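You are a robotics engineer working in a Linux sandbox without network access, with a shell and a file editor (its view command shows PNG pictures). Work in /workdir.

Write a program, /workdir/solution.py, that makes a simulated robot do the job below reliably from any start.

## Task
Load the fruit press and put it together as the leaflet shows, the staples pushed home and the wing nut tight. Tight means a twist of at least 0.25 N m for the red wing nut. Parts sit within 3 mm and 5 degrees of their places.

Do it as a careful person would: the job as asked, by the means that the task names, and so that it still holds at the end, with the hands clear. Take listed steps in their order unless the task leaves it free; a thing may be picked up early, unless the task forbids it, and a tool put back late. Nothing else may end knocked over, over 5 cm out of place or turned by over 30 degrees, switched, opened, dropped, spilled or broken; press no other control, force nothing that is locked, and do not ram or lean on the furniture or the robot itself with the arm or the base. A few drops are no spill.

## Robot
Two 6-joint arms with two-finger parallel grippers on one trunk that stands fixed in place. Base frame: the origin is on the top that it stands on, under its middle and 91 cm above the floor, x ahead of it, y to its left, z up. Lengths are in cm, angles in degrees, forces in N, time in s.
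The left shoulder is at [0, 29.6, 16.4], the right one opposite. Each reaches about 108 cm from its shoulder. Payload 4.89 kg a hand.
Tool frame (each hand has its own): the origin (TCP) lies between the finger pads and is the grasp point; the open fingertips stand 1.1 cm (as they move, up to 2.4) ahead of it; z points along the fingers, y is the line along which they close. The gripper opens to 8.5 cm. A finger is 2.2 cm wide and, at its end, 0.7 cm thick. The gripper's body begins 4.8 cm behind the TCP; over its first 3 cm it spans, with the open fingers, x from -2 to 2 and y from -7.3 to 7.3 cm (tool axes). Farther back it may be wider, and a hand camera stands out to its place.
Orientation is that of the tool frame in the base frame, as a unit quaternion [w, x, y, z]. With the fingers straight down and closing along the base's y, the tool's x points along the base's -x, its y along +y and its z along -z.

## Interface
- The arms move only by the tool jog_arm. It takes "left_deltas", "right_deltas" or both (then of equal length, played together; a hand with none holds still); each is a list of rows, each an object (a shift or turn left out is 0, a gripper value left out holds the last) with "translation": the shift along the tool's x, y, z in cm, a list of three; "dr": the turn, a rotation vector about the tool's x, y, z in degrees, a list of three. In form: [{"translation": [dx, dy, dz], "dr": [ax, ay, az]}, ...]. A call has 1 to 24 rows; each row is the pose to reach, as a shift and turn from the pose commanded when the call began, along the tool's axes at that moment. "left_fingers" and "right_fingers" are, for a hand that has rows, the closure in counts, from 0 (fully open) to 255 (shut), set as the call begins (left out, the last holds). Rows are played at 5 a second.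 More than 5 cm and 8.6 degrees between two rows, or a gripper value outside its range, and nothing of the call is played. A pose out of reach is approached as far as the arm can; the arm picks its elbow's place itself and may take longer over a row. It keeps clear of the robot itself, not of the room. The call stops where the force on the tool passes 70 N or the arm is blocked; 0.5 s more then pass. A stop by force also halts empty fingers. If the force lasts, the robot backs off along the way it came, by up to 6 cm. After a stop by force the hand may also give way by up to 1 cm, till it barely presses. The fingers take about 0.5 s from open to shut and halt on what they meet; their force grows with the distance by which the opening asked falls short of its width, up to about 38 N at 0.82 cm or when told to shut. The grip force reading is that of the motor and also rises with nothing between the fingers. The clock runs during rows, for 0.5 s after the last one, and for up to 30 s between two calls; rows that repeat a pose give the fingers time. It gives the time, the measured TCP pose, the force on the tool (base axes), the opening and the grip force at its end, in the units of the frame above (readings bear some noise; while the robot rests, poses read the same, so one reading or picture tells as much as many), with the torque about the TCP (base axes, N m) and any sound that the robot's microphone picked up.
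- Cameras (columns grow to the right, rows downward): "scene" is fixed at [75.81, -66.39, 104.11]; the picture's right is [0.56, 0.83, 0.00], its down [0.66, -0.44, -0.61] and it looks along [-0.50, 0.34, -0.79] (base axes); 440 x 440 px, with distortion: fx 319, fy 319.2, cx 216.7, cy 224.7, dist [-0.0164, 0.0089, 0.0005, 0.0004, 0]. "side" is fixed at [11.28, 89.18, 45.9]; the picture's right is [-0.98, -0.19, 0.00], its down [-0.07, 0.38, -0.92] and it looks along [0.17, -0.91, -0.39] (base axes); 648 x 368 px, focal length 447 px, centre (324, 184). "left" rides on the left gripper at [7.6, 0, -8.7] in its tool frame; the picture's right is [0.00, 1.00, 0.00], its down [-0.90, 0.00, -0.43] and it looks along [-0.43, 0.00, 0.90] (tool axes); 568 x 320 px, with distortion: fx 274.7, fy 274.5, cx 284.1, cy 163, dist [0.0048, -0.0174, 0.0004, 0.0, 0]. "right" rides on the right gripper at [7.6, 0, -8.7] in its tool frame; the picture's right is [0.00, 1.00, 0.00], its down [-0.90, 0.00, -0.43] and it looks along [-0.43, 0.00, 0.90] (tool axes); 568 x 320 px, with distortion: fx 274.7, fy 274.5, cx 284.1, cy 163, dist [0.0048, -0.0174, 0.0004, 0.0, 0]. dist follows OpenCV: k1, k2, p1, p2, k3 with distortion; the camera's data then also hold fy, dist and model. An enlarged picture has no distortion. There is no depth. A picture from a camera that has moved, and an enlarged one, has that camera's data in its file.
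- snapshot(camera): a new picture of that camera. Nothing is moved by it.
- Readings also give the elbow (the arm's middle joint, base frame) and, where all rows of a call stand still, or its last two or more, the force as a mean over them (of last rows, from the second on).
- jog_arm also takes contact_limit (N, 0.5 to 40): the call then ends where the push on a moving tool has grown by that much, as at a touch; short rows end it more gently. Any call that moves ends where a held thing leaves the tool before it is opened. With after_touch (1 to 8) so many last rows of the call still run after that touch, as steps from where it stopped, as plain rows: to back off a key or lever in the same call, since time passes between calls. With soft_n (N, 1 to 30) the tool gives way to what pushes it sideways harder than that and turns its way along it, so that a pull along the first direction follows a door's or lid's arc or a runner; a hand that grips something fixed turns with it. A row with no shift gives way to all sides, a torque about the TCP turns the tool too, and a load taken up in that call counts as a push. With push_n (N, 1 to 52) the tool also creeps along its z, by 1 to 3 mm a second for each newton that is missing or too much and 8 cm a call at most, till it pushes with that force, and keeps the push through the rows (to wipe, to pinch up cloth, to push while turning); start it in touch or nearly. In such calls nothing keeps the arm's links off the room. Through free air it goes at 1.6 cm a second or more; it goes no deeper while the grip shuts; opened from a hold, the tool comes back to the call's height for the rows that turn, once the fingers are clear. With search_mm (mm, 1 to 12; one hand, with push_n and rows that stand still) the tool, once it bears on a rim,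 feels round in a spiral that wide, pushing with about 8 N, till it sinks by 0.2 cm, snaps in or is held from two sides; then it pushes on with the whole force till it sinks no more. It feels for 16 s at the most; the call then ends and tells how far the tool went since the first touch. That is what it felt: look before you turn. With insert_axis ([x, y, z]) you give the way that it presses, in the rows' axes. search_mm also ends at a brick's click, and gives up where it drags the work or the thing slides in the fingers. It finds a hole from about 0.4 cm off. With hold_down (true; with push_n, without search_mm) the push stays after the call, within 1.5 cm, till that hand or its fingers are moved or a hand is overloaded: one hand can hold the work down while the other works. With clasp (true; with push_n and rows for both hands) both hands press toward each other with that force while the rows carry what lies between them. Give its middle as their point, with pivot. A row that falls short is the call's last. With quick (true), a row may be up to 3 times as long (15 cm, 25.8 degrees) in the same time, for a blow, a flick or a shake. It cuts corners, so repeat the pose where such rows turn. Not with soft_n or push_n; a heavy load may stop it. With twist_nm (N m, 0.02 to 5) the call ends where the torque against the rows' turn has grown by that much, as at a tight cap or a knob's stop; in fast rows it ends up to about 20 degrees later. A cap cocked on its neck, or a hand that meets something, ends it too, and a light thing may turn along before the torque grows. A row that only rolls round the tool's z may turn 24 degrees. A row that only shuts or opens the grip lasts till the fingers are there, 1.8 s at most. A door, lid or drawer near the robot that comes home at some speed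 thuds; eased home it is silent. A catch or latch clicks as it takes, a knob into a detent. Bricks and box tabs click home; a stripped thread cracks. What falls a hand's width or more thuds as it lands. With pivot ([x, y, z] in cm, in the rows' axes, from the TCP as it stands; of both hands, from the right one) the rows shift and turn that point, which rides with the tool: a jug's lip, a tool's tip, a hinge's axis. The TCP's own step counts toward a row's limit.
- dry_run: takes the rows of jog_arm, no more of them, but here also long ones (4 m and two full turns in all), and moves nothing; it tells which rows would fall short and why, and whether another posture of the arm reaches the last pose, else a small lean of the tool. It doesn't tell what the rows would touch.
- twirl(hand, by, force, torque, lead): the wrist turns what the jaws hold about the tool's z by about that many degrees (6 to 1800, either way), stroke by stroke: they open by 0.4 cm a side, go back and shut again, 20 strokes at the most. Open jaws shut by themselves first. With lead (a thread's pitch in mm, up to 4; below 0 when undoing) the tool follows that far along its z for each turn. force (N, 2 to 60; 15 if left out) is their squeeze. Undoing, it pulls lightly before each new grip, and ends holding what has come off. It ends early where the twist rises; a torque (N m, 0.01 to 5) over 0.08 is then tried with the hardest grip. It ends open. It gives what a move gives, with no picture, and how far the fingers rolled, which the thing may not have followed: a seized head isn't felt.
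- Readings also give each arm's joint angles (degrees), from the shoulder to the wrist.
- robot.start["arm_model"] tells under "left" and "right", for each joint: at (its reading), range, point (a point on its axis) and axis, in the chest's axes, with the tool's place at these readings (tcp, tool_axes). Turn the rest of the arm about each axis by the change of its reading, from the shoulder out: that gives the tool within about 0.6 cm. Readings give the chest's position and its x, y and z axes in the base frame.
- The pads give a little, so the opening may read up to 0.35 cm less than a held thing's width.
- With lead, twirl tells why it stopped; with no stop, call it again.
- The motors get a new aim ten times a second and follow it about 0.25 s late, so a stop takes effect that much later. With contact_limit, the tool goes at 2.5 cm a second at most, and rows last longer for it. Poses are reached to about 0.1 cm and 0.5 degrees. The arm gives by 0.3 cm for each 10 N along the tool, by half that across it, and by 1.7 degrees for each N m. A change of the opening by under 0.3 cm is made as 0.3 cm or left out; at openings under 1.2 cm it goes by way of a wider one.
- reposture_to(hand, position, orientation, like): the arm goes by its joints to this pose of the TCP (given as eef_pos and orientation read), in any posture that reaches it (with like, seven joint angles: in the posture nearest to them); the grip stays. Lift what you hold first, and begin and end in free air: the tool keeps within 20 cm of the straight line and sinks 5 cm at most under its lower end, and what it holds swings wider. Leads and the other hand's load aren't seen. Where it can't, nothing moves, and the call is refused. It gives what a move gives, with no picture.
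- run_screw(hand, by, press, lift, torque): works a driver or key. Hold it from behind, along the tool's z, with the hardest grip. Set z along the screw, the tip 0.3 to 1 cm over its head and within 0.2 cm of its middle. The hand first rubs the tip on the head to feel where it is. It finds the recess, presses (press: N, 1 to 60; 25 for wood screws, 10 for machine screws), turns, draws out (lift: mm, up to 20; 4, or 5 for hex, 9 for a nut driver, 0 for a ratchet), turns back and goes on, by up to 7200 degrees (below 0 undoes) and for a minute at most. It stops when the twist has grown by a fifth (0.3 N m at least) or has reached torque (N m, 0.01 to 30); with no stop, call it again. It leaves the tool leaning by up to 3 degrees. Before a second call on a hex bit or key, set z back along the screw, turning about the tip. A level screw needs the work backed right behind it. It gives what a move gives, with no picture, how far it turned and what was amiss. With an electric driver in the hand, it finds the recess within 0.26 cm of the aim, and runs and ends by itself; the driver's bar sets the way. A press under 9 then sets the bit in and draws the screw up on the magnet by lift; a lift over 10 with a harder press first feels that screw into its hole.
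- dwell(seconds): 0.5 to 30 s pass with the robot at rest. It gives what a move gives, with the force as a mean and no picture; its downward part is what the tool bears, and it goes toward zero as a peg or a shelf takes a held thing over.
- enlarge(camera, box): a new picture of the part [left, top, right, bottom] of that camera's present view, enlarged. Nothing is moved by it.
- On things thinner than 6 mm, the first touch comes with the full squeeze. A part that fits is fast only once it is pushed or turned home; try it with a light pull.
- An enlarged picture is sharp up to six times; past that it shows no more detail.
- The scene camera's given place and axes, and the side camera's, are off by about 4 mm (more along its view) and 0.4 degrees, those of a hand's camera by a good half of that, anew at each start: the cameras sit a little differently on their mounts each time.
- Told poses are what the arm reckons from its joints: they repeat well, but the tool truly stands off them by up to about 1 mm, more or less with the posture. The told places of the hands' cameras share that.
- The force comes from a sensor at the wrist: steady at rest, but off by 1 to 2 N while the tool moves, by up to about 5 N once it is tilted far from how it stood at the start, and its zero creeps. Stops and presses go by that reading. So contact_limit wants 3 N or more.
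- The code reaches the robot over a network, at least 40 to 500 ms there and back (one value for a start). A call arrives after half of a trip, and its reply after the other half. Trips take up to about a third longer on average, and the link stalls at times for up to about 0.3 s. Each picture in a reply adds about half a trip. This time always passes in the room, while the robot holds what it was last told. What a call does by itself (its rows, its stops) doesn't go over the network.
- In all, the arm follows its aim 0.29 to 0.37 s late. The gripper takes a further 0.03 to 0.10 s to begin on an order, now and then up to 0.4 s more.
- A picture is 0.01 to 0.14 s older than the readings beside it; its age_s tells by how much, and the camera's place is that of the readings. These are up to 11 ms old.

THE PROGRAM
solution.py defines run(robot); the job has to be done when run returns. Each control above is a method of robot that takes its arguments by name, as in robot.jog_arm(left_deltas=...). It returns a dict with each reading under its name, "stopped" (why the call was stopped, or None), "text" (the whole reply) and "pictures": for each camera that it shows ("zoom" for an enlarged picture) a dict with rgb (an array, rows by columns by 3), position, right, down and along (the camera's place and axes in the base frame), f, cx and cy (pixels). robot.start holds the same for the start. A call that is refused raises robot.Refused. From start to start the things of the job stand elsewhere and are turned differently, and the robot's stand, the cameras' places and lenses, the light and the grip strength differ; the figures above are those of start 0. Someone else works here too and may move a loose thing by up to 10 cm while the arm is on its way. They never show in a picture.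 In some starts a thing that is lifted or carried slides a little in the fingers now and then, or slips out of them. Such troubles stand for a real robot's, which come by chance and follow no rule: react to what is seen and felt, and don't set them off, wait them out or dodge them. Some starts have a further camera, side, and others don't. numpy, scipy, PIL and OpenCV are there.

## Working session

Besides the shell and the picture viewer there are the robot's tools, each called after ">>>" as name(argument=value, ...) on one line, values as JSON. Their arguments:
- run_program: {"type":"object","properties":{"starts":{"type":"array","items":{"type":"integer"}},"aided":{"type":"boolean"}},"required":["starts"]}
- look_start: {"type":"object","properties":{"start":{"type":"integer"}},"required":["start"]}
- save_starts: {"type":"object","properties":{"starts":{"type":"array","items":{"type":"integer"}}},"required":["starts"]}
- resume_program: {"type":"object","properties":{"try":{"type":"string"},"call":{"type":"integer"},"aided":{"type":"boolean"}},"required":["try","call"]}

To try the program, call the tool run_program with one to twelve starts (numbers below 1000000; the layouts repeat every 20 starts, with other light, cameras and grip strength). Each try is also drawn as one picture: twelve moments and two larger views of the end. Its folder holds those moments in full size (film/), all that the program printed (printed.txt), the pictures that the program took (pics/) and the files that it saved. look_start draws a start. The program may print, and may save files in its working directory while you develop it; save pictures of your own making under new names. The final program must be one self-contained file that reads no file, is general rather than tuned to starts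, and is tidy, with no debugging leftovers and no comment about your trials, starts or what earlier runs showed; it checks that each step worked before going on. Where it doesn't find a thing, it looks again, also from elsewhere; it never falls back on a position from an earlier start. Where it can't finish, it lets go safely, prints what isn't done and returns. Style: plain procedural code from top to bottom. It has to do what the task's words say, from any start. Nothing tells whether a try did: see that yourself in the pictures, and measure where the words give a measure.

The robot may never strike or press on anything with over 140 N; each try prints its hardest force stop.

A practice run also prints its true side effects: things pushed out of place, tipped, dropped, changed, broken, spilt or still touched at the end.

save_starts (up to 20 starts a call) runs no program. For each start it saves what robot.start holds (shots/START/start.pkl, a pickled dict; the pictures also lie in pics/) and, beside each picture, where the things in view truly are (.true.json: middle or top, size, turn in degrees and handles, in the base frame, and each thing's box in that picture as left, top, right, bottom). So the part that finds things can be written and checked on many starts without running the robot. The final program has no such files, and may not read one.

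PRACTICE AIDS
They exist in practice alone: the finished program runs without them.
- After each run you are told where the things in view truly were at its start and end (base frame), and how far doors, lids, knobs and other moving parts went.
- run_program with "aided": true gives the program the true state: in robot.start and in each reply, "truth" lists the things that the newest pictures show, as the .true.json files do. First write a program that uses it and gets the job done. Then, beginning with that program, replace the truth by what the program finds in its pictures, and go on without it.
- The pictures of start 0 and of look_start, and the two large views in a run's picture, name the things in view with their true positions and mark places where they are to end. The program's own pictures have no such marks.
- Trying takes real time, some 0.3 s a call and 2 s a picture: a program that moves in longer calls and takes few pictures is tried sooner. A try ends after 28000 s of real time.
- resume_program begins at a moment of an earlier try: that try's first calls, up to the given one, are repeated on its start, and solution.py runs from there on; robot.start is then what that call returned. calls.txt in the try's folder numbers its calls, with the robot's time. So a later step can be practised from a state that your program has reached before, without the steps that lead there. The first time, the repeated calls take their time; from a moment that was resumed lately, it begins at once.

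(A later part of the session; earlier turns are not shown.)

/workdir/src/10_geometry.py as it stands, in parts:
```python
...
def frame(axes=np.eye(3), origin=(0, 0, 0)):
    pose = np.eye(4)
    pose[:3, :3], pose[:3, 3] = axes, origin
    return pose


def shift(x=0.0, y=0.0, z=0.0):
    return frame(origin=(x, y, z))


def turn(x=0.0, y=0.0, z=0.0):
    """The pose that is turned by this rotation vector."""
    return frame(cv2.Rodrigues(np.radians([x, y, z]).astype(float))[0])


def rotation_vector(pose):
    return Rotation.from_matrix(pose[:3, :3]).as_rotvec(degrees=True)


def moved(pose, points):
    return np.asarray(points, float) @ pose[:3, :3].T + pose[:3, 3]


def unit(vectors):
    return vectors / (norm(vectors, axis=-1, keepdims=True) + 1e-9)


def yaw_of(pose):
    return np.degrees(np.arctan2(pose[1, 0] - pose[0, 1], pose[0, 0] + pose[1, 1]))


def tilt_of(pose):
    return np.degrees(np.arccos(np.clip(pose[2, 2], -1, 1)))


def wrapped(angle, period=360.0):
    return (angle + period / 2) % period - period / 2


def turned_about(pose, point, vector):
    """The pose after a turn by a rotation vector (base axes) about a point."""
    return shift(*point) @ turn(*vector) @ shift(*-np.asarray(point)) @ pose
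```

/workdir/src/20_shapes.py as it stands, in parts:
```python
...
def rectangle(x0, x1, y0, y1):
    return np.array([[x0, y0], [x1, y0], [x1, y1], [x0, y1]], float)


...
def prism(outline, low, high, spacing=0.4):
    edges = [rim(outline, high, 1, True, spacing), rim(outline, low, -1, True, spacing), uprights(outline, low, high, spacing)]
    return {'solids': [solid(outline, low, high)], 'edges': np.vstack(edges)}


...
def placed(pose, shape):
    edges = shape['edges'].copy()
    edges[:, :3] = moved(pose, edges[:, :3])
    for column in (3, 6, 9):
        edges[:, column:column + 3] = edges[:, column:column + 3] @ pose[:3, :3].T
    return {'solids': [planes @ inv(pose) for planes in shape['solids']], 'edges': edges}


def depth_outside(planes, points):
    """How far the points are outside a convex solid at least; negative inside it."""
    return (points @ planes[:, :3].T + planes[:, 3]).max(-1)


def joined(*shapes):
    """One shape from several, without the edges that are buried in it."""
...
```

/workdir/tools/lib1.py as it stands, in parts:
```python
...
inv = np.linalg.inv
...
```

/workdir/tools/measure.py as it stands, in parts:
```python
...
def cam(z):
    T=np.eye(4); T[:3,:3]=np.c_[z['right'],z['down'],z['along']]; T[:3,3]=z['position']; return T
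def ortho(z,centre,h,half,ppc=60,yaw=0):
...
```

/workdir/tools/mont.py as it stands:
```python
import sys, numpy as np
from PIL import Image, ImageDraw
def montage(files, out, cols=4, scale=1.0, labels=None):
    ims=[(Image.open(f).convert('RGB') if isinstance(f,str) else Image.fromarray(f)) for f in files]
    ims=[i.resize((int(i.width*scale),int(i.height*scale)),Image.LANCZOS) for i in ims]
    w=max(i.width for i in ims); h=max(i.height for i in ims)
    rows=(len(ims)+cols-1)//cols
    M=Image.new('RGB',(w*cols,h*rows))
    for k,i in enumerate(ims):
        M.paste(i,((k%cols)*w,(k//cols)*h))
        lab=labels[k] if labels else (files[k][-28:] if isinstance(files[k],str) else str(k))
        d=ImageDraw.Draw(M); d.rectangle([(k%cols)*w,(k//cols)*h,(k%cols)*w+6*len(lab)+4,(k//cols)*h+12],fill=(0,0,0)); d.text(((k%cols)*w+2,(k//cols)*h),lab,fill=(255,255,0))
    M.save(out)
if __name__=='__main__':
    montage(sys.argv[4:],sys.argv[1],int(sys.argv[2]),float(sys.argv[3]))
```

```bash
cd /workdir; cat > src/40_vision.py <<'EOF'

# ---------------------------------------------------------------- pictures and edge fitting

MOUNT = {'left': np.eye(4), 'right': np.eye(4)}


def view_of(picture, hand, blockers=()):
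    """A picture without distortion, with its camera; blockers are solids that may hide things in it."""
    rgb, f = picture['rgb'], float(picture['f'])
    centre = np.array([picture['cx'], picture['cy']]) - 0.5
    if 'dist' in picture:
        given = np.array([[f, 0, centre[0]], [0, picture.get('fy', f), centre[1]], [0, 0, 1]])
        wanted = np.array([[f, 0, centre[0]], [0, f, centre[1]], [0, 0, 1]])
        maps = cv2.initUndistortRectifyMap(given, np.array(picture['dist'], float), None, wanted, rgb.shape[1::-1], cv2.CV_32FC1)
        rgb = cv2.remap(rgb, *maps, cv2.INTER_CUBIC, borderMode=cv2.BORDER_REPLICATE)
    left, _, right = np.linalg.svd(np.c_[picture['right'], picture['down'], picture['along']])
    red, green, blue = np.moveaxis(np.log(rgb.astype(np.float32) + 20), 2, 0)
    return {'hand': hand, 'told': frame(left @ right, picture['position']), 'f': f, 'centre': centre, 'rgb': rgb,
            'tones': np.dstack([(red + green + blue) / 3, 1.5 * (red - green), 1.2 * (green - blue)]),
            'slopes': {}, 'blockers': list(blockers)}


def camera_of(view):
    return view['told'] @ MOUNT[view['hand']]


def projected(view, points):
    local = moved(inv(camera_of(view)), points)
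    depth = np.maximum(local[..., 2], 0.5)
    return local[..., :2] * (view['f'] / depth)[..., None] + view['centre'], depth


def in_picture(view, pixels, border=3):
    return ((pixels > border) & (pixels < np.array(view['rgb'].shape[1::-1]) - 1 - border)).all(-1)


def sampled(image, pixels):
    return cv2.remap(image, pixels.astype(np.float32), None, cv2.INTER_LINEAR, borderMode=cv2.BORDER_REPLICATE)


def slopes_of(view, blur):
    """The tones' slopes along columns and rows, scaled so that a sharp step reads its own height."""
    level = int(np.clip(round(2 * np.log2(max(blur, 1.0))), 0, 6))
    if level not in view['slopes']:
        sigma = 2 ** (level / 2)
        soft = cv2.GaussianBlur(view['tones'], (0, 0), sigma)
        scale = 2.5 * np.hypot(sigma, 1.0) / 8
        view['slopes'][level] = [cv2.Sobel(soft, -1, 1 - i, i, scale=scale) for i in (0, 1)]
    return view['slopes'][level]


def hidden(points, eye, solids):
    """Which points have one of the solids between them and the eye."""
    towards = eye - points
    starts = points + 0.2 * unit(towards)
    found = np.zeros(len(points), bool)
    for planes in solids:
        offset = starts @ planes[:, :3].T + planes[:, 3] + 0.04
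        speed = towards @ planes[:, :3].T
        crossing = -offset / np.where(np.abs(speed) < 1e-9, 1e-9, speed)
        enter = np.where(speed < 0, crossing, 0).max(1)
        leave = np.where(speed >= 0, crossing, 1).min(1)
        found |= np.maximum(enter, 0) < np.minimum(leave, 1)
    return found


def facing_edges(shape, eye):
    """The edges of a shape that show from an eye, given in the shape's frame."""
    edges = shape['edges']
    towards = unit(eye - edges[:, :3])
    first, second = (edges[:, 6:9] * towards).sum(1), (edges[:, 9:12] * towards).sum(1)
    shown = np.where(edges[:, 12] > 0, first * second < 0, np.maximum(first, second) > 0.05)
    edges = edges[shown & (np.abs((edges[:, 3:6] * towards).sum(1)) < 0.97)]
    return edges[~hidden(edges[:, :3], eye, shape['solids'])] if len(shape['solids']) > 1 else edges


def visible_edges(shape, pose, view, blockers):
    eye = camera_of(view)[:3, 3]
    edges = facing_edges(shape, moved(inv(pose), eye))
    points = moved(pose, edges[:, :3])
    inside = in_picture(view, projected(view, points)[0])
    edges, points = edges[inside], points[inside]
    ray = moved(pose, shape['middle']) + np.linspace(0, 1, 40)[:, None] * (eye - moved(pose, shape['middle']))
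    near = [planes for planes in list(blockers) + view['blockers'] if depth_outside(planes, ray).min() < shape['reach']]
    return edges[~hidden(points, eye, near)]


def edge_matches(view, pose, edges, span):
    """Looks across each edge sample for the picture's edge, up to span cm to either side.

    Gives the offsets (cm), their strengths (0 to 1), the points, and the direction in which each point has to move.
    """
    points = moved(pose, edges[:, :3])
    pixels, depth = projected(view, points)
    along = unit(projected(view, points + 0.05 * edges[:, 3:6] @ pose[:3, :3].T)[0] - pixels)
    across = np.c_[-along[:, 1], along[:, 0]]
    scale = view['f'] / depth
    reach = np.maximum(span * scale, 2.0)
    steps = np.linspace(-1, 1, 21)
    probes = pixels[:, None] + (reach[:, None] * steps)[..., None] * across[:, None]
    by_column, by_row = (sampled(slope, probes) for slope in slopes_of(view, 0.16 * np.median(reach)))
    rise = norm(by_column * across[:, None, :1] + by_row * across[:, None, 1:], axis=2)
    drift = norm(by_column * along[:, None, :1] + by_row * along[:, None, 1:], axis=2)
    clean = np.maximum(rise - 1.2 * drift, 0)[:, 1:-1]
    strength = clean ** 2 / (clean ** 2 + 0.09 ** 2) * ((rise[:, 1:-1] >= rise[:, :-2]) & (rise[:, 1:-1] > rise[:, 2:]))
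    best = (strength * (clean + 0.1) ** 0.3 * np.exp(-1.5 * steps[1:-1] ** 2)).argmax(1)
    rows = np.arange(len(best))
    before, peak, after = (rise[rows, best + i] for i in range(3))
    fine = np.clip(0.5 * (before - after) / np.minimum(before - 2 * peak + after, -1e-6), -0.5, 0.5)
    offset = (steps[best + 1] + 0.1 * fine) * reach / scale
    direction = np.c_[across, -(across * (pixels - view['centre'])).sum(1) / view['f']] @ camera_of(view)[:3, :3].T
    return offset, strength[rows, best], points, direction


LOOSE = np.array([3, 3, 3, 30, 30, 30.0])
UPRIGHT = np.array([3, 3, 3, 0.01, 0.01, 30.0])
LEVEL = np.array([3, 3, 0.001, 0.01, 0.01, 30.0])
SPANS = (1.0, 0.7, 0.5, 0.35, 0.25, 0.18, 0.15)


def fitted(shape, pose, views, blockers=(), slack=LOOSE, spans=SPANS, axes=np.eye(3), calibrate=False):
    """Moves a shape until its edges lie on those in the views; gives the pose and how well they agree (0 to 1).

    slack is how far it may well be off, in shifts and turns along the given axes. With calibrate, the mounts
    of the hands' cameras are fitted along with it.
    """
    hands = sorted({view['hand'] for view in views}) if calibrate else []
    slack = np.concatenate([slack] + [[0.3, 0.3, 0.3, 0.3, 0.3, 0.3]] * len(hands))
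    total = np.zeros(len(slack))
    for number, span in enumerate(spans):
        if number % 3 == 0:
            shown = [(view, visible_edges(shape, pose, view, blockers)) for view in views]
        middle = moved(pose, shape['middle'])
        offsets, strengths, rows = [np.zeros(0)], [np.zeros(0)], [np.zeros((0, len(slack)))]
        for view, edges in shown:
            if len(edges) < 4:
                continue
            offset, strength, points, direction = edge_matches(view, pose, edges, span)
            row = np.zeros((len(offset), len(slack)))
            row[:, :6] = np.c_[direction @ axes, np.radians(np.cross(points - middle, direction) @ axes)]
            if calibrate:
                camera, column = camera_of(view), 6 + 6 * hands.index(view['hand'])
                lever = np.cross(points - camera[:3, 3], direction)
                row[:, column:column + 6] = -np.c_[direction @ camera[:3, :3], np.radians(lever @ camera[:3, :3])]
            offsets.append(offset), strengths.append(strength), rows.append(row)
        offset, strength, row = np.concatenate(offsets), np.concatenate(strengths), np.vstack(rows)
        step = np.zeros(len(slack))
        for scale in (span, 0.5 * span, 0.3 * span):
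            weight = strength / (1 + ((offset - row @ step) / scale) ** 2) ** 2 / span ** 2
            normal = row.T @ (row * weight[:, None]) + np.diag(slack ** -2.0)
            step = np.linalg.solve(normal, row.T @ (weight * offset) - total / slack ** 2)
        total += step
        pose = shift(*axes @ step[:3]) @ turned_about(pose, middle, axes @ step[3:6])
        for i, hand in enumerate(hands):
            MOUNT[hand] = MOUNT[hand] @ shift(*step[6 + 6 * i:9 + 6 * i]) @ turn(*step[9 + 6 * i:12 + 6 * i])
    agreement = strength * np.exp(-((offset - row @ step) / 0.12) ** 2)
    return pose, agreement.sum() / (len(agreement) + 15)

EOF
cat > tools/dev.py <<'EOF'
import glob, json, pickle, sys, time, os
sys.path.insert(0,'/workdir/tools')
from mont import montage
for _f in sorted(glob.glob('/workdir/src/[0-9]*.py')):
    exec(compile(open(_f).read(), _f, 'exec'))
np.set_printoptions(precision=2, suppress=True, linewidth=170)
KIND={'fruit press pan':'pan','press basket half':'half','basket staple':'staple','apple pulp bag':'bag','half moon board':'moon','pressing block':'block','pressure plate':'plate','brass thrust washer':'washer','red wing nut':'nut','fruit press leaflet':'leaflet'}
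def truth(i):
    seen={}
    for f in glob.glob(f'/workdir/shots/{i%20}/pics/*.true.json'):
        for t in json.load(open(f))['things']:
            if t['name'] in KIND: seen[(t['name'],tuple(t['centre']))]=dict(t,kind=KIND[t['name']])
    return list(seen.values())
def true_pose(t):
    R=turn(z=t['yaw']); m=SHAPES[t['kind']]['middle'] if t['kind']!='pan' else np.array([0,-1.25,9.5])
    return shift(*t['centre'])@R@shift(*-m)
def load(path,hand=None):
    z=pickle.load(open(path,'rb'))
    return view_of(z,hand or ('left' if 'left' in os.path.basename(path) else 'right'))
def overlay(view,items,k=2,gam=0.7,blockers=(),crop=None):
    im=cv2.resize((255*(view['rgb']/255.)**gam).astype(np.uint8),None,fx=k,fy=k,interpolation=cv2.INTER_CUBIC)
    allp=[]
    for shape,pose in items:
        e=visible_edges(shape,pose,view,blockers)
        px=(projected(view,moved(pose,e[:,:3]))[0]+0.5)*k-0.5; allp.append(px)
        for p in px: cv2.circle(im,(int(p[0]*16),int(p[1]*16)),14,(0,255,255),-1,cv2.LINE_AA,4)
    if crop and len(np.vstack(allp)):
        p=np.vstack(allp); lo=np.maximum(p.min(0)-crop,0).astype(int); hi=(p.max(0)+crop).astype(int); im=im[lo[1]:hi[1],lo[0]:hi[0]]
    return im[::-1,::-1].copy()
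EOF
cat > /tmp/t1.py <<'EOF'
exec(open('/workdir/tools/dev.py').read())
ims=[]
for s in (0,1,3,4,5,6,8,9,10,12,13,14):
    for h in MOUNT: MOUNT[h]=np.eye(4)
    V=[load(f) for f in sorted(glob.glob(f'runs/006_start{s}/*_pan.pkl'))]
    T0=true_pose([t for t in truth(s) if t['kind']=='pan'][0])
    t=time.time()
    T,sc=fitted(SHAPES['pan'],T0,V,slack=LEVEL,calibrate=True,spans=SPANS+(0.15,0.12))
    print(s,'%.2f'%sc,T[:3,3]-T0[:3,3],'%.1f'%(yaw_of(T)-yaw_of(T0)),*[np.r_[MOUNT[h][:3,3],rotation_vector(MOUNT[h])] for h in MOUNT],'%.1fs'%(time.time()-t))
    if s==0:
        ims=[overlay(load(f'runs/005_start0/{n}.pkl','left'),[(SHAPES['pan'],T)],k=1.5) for n in ('pan1','tab2')]+[overlay(load(f'runs/004_start0/{n}.pkl','left'),[(SHAPES['pan'],T)],k=1.5) for n in ('pan_top','spindle')]
montage(ims,'v/a.png',2)
EOF
python3 /tmp/t1.py
```

```text
0 0.55 [-0.01 -0.13  0.  ] -0.4 [ 0.15 -0.13  0.22  0.03 -0.11 -0.09] [-0.11  0.   -0.21 -0.14 -0.08  0.49] 0.2s
1 0.60 [ 0.01 -0.03  0.  ] -0.1 [ 0.03  0.    0.32  0.19 -0.32  0.02] [ 0.05  0.15 -0.07 -0.01 -0.01 -0.1 ] 0.2s
3 0.49 [-0.   -0.06 -0.  ] -0.0 [ 0.15  0.17 -0.22 -0.18 -0.11  0.04] [ 0.14 -0.11 -0.17 -0.23  0.18  0.04] 0.2s
4 0.51 [0.12 0.04 0.  ] -0.3 [ 0.07 -0.13 -0.17  0.18  0.02  0.03] [-0.26 -0.21  0.06 -0.05 -0.03  0.21] 0.2s
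5 0.57 [0.01 0.08 0.  ] -0.4 [ 0.24  0.08  0.03 -0.08 -0.1  -0.1 ] [-0.09 -0.14 -0.04 -0.19  0.19  0.33] 0.2s
6 0.50 [-0.08 -0.03  0.  ] 0.1 [ 0.01 -0.02 -0.23 -0.1  -0.03  0.01] [-0.26 -0.16 -0.02 -0.09  0.33 -0.37] 0.2s
8 0.58 [ 0.03 -0.01  0.  ] 0.3 [ 0.01 -0.04 -0.24 -0.09 -0.16 -0.27] [-0.21 -0.2  -0.35 -0.16 -0.02  0.1 ] 0.2s
9 0.58 [0.05 0.09 0.  ] 0.3 [ 0.06 -0.06  0.08 -0.12 -0.34  0.23] [-0.11 -0.19  0.1   0.09 -0.    0.1 ] 0.2s
10 0.54 [-0.05  0.03 -0.  ] -0.5 [-0.1  -0.04  0.02  0.03 -0.22  0.14] [ 0.05 -0.15 -0.66 -0.09 -0.07  0.12] 0.2s
12 0.54 [0.03 0.02 0.  ] -0.2 [-0.02 -0.02  0.11 -0.03 -0.37  0.28] [-0.2   0.03  0.14 -0.19  0.09  0.28] 0.2s
13 0.59 [-0.01 -0.09  0.  ] -0.5 [ 0.01 -0.02 -0.1  -0.23 -0.17  0.12] [-0.12  0.17  0.07 -0.14 -0.08 -0.03] 0.1s
14 0.58 [-0.08  0.01 -0.  ] 0.1 [-0.08  0.08 -0.28  0.06 -0.03  0.28] [-0.    0.06 -0.35 -0.22 -0.11  0.39] 0.2s
```

View /workdir/v/a.png

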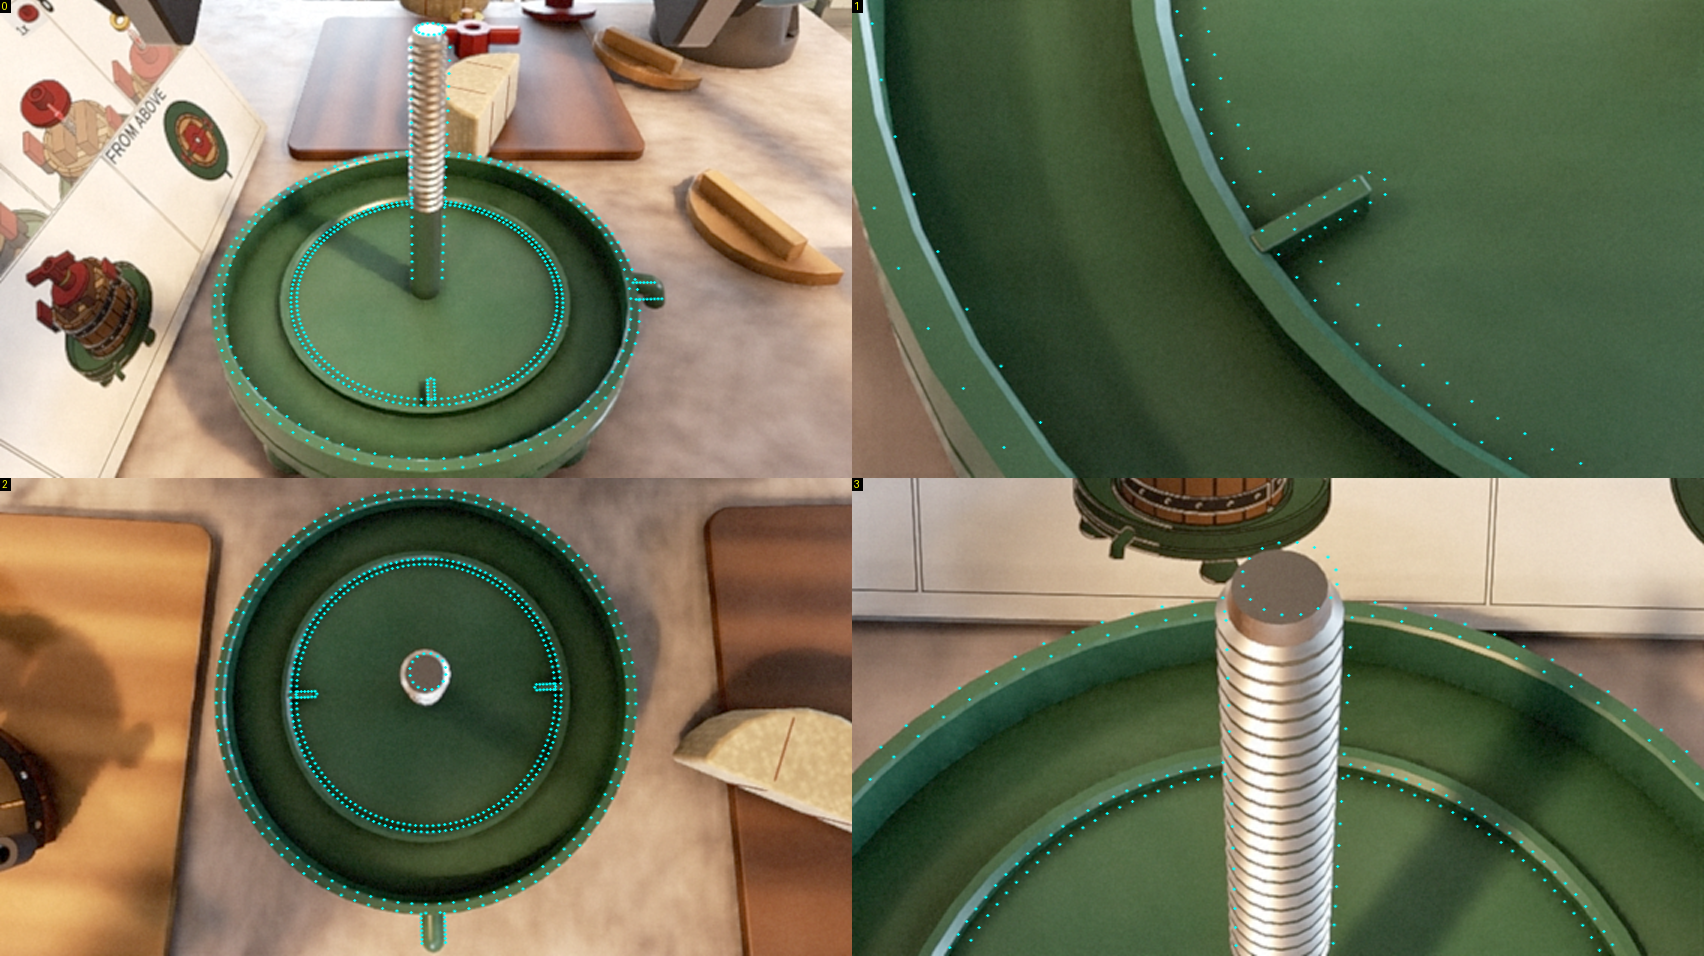

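```bash
cd /workdir; cat > /tmp/t2.py <<'EOF'
exec(open('/workdir/tools/dev.py').read())
rs=np.arange(6.4,11.3,0.02); zs=np.arange(3.0,7.0,0.04)
acc=np.zeros((len(zs),len(rs)))
for s in (0,1,3,4,5,8,9,12,13,14):
    for h in MOUNT: MOUNT[h]=np.eye(4)
    V=[load(f) for f in sorted(glob.glob(f'runs/006_start{s}/*_pan.pkl'))]
    T0=true_pose([t for t in truth(s) if t['kind']=='pan'][0])
    T,sc=fitted(SHAPES['pan'],T0,V,slack=LEVEL,calibrate=True,spans=SPANS+(0.15,0.12))
    for v in V:
        g=np.sqrt(sum((a**2).sum(2) for a in slopes_of(v,1))); g=g/(g+0.15)
        for a in np.radians(np.arange(0,360,10)):
            R,Z=np.meshgrid(rs,zs)
            px=projected(v,moved(T,np.stack([R*np.cos(a),R*np.sin(a),Z],-1)))[0]
            acc+=sampled(g,px)*in_picture(v,px)
from scipy.ndimage import maximum_filter
m=(acc==maximum_filter(acc,7))
for z,r in zip(*np.nonzero(m)): print('r %.2f z %.2f  %.0f'%(rs[r],zs[z],acc[z,r]))
# orthographic close-ups with a cm grid
sys.path.insert(0,'tools'); from measure import ortho
for h in MOUNT: MOUNT[h]=np.eye(4)
V=[load(f) for f in sorted(glob.glob(f'runs/006_start0/*_pan.pkl'))]
T,sc=fitted(SHAPES['pan'],true_pose([t for t in truth(0) if t['kind']=='pan'][0]),V,slack=LEVEL,calibrate=True)
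tt=truth(0); P=lambda k,i=0: true_pose(sorted([t for t in tt if t['kind']==k],key=lambda t:t['centre'][0])[i])
def L(n,h): return load(glob.glob(f'runs/00[45]_start0/{n}.pkl')[0],h)
ims=[]
for k,i,h,names in (('half',0,'left',['half_top','half_side','half_side2','staple_side']),('staple',0,'left',['staple_side','staple_top']),('bag',0,'right',['bag_top','bag_side']),('moon',0,'right',['moon_top','moon_side']),('nut',0,'right',['nut_top','nut_side','washer']),('washer',0,'right',['nut_top','washer']),('plate',0,'right',['plate1'])):
    V=[L(n,h) for n in names]
    T,sc=fitted(SHAPES[k],P(k,i),V+([load(f'runs/006_start0/right{j}.pkl') for j in (0,2,3)] if k=='plate' else []),slack=LOOSE if k=='plate' else LEVEL)
    print(k,'%.2f'%sc,T[:3,3]-P(k,i)[:3,3],'%.1f %.1f'%(wrapped(yaw_of(T)-yaw_of(P(k,i))),tilt_of(T)))
    for n,v in zip(names,V):
        if (k,n) not in (('nut','nut_top'),('moon','moon_side'),('bag','bag_side'),('washer','nut_top')): ims.append(overlay(v,[(SHAPES[k],T)],k=1))
montage(ims,'v/a.png',3)
EOF
python3 /tmp/t2.py
```

```text
r 10.84 z 3.20  1613
r 9.90 z 3.96  1399
r 10.34 z 4.12  1593
r 6.78 z 4.24  1323
r 7.20 z 4.32  1559
r 7.60 z 4.44  1646
r 10.98 z 4.56  1687
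r 9.68 z 4.84  1362
r 10.26 z 5.52  1817
r 10.78 z 5.60  1771
half 0.51 [ 0.01 -0.05 -0.  ] -0.2 0.0
staple 0.46 [ 0.26  0.03 -0.  ] 1.0 0.0
bag 0.75 [-0.09 -0.08  0.  ] -0.2 0.0
moon 0.83 [-0.   -0.02  0.  ] -0.2 0.0
nut 0.50 [0.02 0.04 0.  ] -0.4 0.0
washer 0.61 [-0.1   0.04 -0.  ] -0.2 0.0
plate 0.56 [-0.17  0.32 -0.01] 2.8 12.0
```

View /workdir/v/a.png

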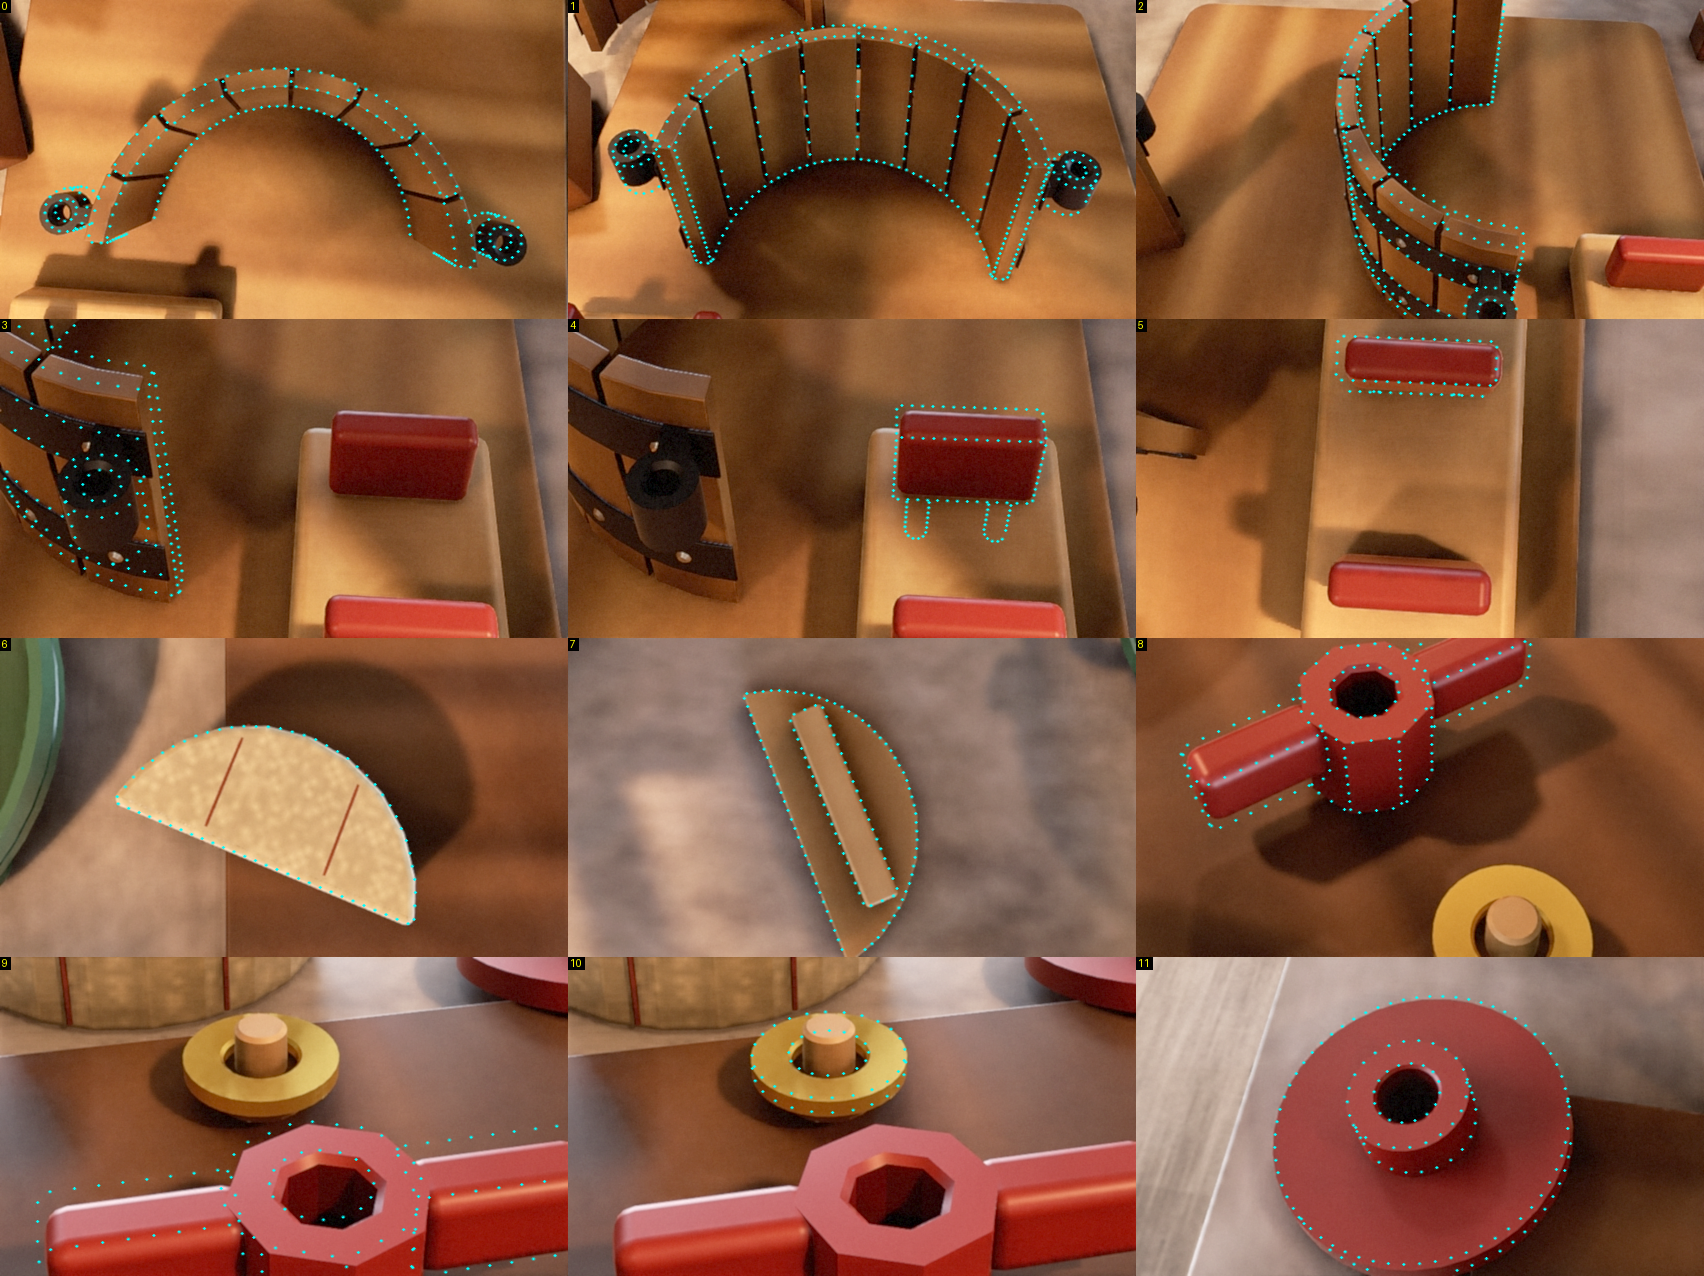

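```bash
cd /workdir
cat > src/30_robot.py <<'EOF'

# ---------------------------------------------------------------- the robot's body

SIDE = {'left': -1, 'right': 1}
OTHER = {'left': 'right', 'right': 'left'}
SHOULDER = {}
JOINT_RANGE = np.array([[-168, -90, 12, -62, 20, -172], [168, 108, 161, 268, 160, 172]])
OPEN = 8.53
DOWN = turn(y=180)
CAMERA = frame(np.array([[0, 1, 0], [-0.9028, 0, -0.43], [-0.43, 0, 0.9028]]).T, (7.6, 0, -8.68))
ACROSS_X = frame([[0, 0, 1], [1, 0, 0], [0, 1, 0]])
GRIPPERS = {}


def joints_for(hand, tool):
    """The joint angles that give this pose with the elbow up, or None."""
    side, pointing = SIDE[hand], tool[:3, 2]
    wrist = tool[:3, 3] - 24.2 * pointing - SHOULDER[hand]
    if np.hypot(*wrist[:2]) < 15:
        return None
    heading = np.arctan2(wrist[1], wrist[0]) - np.arcsin(side * 13.4 / np.hypot(*wrist[:2]))
    ahead, leftward = np.array([np.cos(heading), np.sin(heading), 0]), np.array([-np.sin(heading), np.cos(heading), 0])
    link = unit(np.cross(pointing, leftward))
    out, up = (wrist - 10 * link) @ ahead, wrist[2] - 10 * link[2]
    cosine = (out ** 2 + up ** 2 - 42.5 ** 2 - 39.2 ** 2) / (2 * 42.5 * 39.2)
    if abs(cosine) > 1:
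        return None
    elbow = np.arccos(cosine)
    lift = np.arctan2(out, up) - np.arctan2(39.2 * np.sin(elbow), 42.5 + 39.2 * cosine)
    return np.degrees([side * heading, lift, elbow, lift + elbow + np.pi / 2 - np.arctan2(link @ ahead, link[2]),
                       np.pi / 2 - side * np.arcsin(pointing @ leftward),
                       -side * np.arctan2(-link @ tool[:3, 1], -link @ tool[:3, 0])])


def link_poses(hand, joints):
    side = SIDE[hand]
    column = shift(*SHOULDER[hand]) @ turn(z=side * joints[0])
    upper = column @ turn(y=joints[1])
    fore = upper @ shift(z=42.5) @ turn(y=joints[2])
    wrist = fore @ shift(z=39.2) @ turn(y=-joints[3])
    tool = wrist @ shift(10, 13.4 * side) @ turn(x=side * (90 - joints[4])) @ shift(z=-24.2) @ turn(z=-side * joints[5]) @ DOWN
    return column, upper, fore, wrist, tool


def arm_balls(hand, joints):
    """Balls (x, y, z, radius) that fill the arm: its base and upper arm, its forearm, and its wrist."""
    side = SIDE[hand]
    column, upper, fore, wrist, tool = link_poses(hand, joints)

    def balls(pose, radius, points):
        return np.c_[moved(pose, points), np.full(len(points), radius)]

    inner = [balls(column, 7.6, [(0, 0, -16)]), balls(column, 6.2, [(0, 0, -10), (0, 0, -6), (0, 0, -2), (0, 0, 2)]),
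             balls(upper, 6.3, [(0, side * y, z) for y in (7, 11, 15) for z in (0, 42.5)]),
             balls(upper, 5.4, [(0, side * 13.8, z) for z in np.arange(4, 41, 4)])]
    middle = [balls(fore, 6.0, [(0, side, 0)]), balls(fore, 4.2, [(0, side * 0.7, z) for z in np.arange(4, 40, 3.5)])]
    outer = [balls(wrist, 4.3, [(0, -side, 0), (0, side * 6, 0), (-1, side * 13.4, 0), (4, side * 13.4, 0)]),
             balls(tool, 4.3, [(0, 0, z) for z in (-26, -22, -18, -15)])]
    return np.vstack(inner), np.vstack(middle), np.vstack(outer)


def fingertip(gap):
    """How far the fingertips stand ahead of the TCP at this opening."""
    return np.sqrt(5.71 ** 2 - (gap / 2 - 0.5) ** 2) - 3.26


def gripper_shape(gap):
    key = round(float(gap), 1)
    if key not in GRIPPERS:
        pad, tip, angle = key / 2, fingertip(key), 0.8 * (1 - key / OPEN)
        knuckle_y, knuckle_z = 3.2 + 3.3 * np.cos(angle) + 0.37 * np.sin(angle), 3.3 * np.sin(angle) - 0.37 * np.cos(angle) - 8.4
        finger = [(pad, tip), (pad + 0.7, tip), (pad + 1.25, tip - 1.1), (pad + 1.4, tip - 3.8), (pad, tip - 3.8)]
        links = [(pad, tip - 3.9), (pad + 1.5, tip - 3.8), (pad + 3.1, tip - 4.3), (knuckle_y + 0.7, knuckle_z + 0.3),
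                 (knuckle_y + 0.5, knuckle_z - 0.8), (3.2, -9.0)]
        knee = [(pad + 0.1, tip - 4.6), (pad + 1.3, tip - 5.3), (1.9, -8.0), (0.6, -7.4)]
        pieces = [prism(rectangle(-2, 2, -2.4, 2.4), -9.8, -4.8, 0.8), prism(arc(4.0, count=12), -14.2, -9.4, 1.0),
                  prism(rectangle(-5.7, -2, -1.8, 1.8), -11.6, -7.6, 0.8)]
        for outline, width in ((finger, 1.1), (links, 1.45), (knee, 1.95)):
            for mirror in (1, -1):
                hull = cv2.convexHull(np.float32(outline) * np.float32([mirror, 1]))[:, 0].astype(float)
                pieces.append(placed(ACROSS_X, prism(hull, -width, width, 0.5)))
        GRIPPERS[key] = joined(*pieces, prism(rectangle(6.5, 10.3, -2.3, 2.3), -12.4, -7.9, 0.8))
    return GRIPPERS[key]


def distance_to(shape, pose, points, radii=0.0, limit=3.0):
    """The least distance from a shape to balls or points, counted up to a limit."""
    local, radii = moved(inv(pose), points), np.broadcast_to(radii, len(points))
    near = norm(local - shape['middle'], axis=1) < shape['reach'] + limit + radii
    if not near.any():
        return limit
    return min(limit, *[(depth_outside(planes, local[near]) - radii[near]).min() for planes in shape['solids']])


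def distance_between(shape, pose, things, limit=3.0):
    """The least distance from a shape to other things, given as pairs of shape and pose."""
    points, middle, least = moved(pose, shape['edges'][:, :3]), moved(pose, shape['middle']), limit
    for other, place in things:
        if norm(moved(place, other['middle']) - middle) < shape['reach'] + other['reach'] + least:
            least = distance_to(other, place, points, limit=least)
            least = distance_to(shape, pose, moved(place, other['edges'][:, :3]), limit=least)
    return least


def ball_distance(first, second):
    return (norm(first[:, None, :3] - second[:, :3], axis=2) - first[:, None, 3] - second[:, 3]).min()


def body_room(hand, joints, gap, other_joints):
    """How far this arm keeps from itself and from the other arm; negative where its joints don't allow it."""
    if joints is None or (joints < JOINT_RANGE[0]).any() or (joints > JOINT_RANGE[1]).any():
        return -9.0
    inner, middle, outer = arm_balls(hand, joints)
    other_hand = np.c_[moved(link_poses(OTHER[hand], other_joints)[4], [(0, 0, -5), (6, 0, -10)]), (8, 5)]
    others = np.vstack([*arm_balls(OTHER[hand], other_joints), other_hand])
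    around = np.vstack([inner, middle, others])
    return min(ball_distance(outer, inner), ball_distance(np.vstack([middle, outer, inner[-10:]]), others) - 1,
               distance_to(gripper_shape(gap), link_poses(hand, joints)[4], around[:, :3], around[:, 3]))

EOF
cat > /tmp/t3.py <<'EOF'
exec(open('/workdir/tools/dev.py').read())
SHOULDER.update(left=np.array([6,42,16.4]),right=np.array([6,-42,16.4]))
v=load('runs/005_start0/g_front_open.pkl','right'); v2=load('runs/005_start0/g_front_255.pkl','right'); v3=load('runs/005_start0/g_side_open.pkl','right')
T=shift(36,18,30)@turn(z=-90)@DOWN
ims=[overlay(v,[(gripper_shape(8.5),T)],k=1),overlay(v2,[(gripper_shape(0),T)],k=1),overlay(v3,[(gripper_shape(8.5),shift(36,18,30)@DOWN)],k=1)]
montage(ims,'v/a.png',3)
print(len(gripper_shape(3)['edges']))
t=time.time()
for i in range(100): body_room('left',joints_for('left',T),3,np.array([-90,0,90,90,90,0.]))
print((time.time()-t)*10,'ms'); t=time.time()
for i in range(100): distance_between(gripper_shape(3),shift(38,3,10)@DOWN,[(SHAPES['pan'],shift(36,0,0)),(SHAPES['half'],shift(36,0,4))])
print((time.time()-t)*10,'ms')
EOF
python3 /tmp/t3.py
```

```text
712
0.824587345123291 ms
3.3579635620117188 ms
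```

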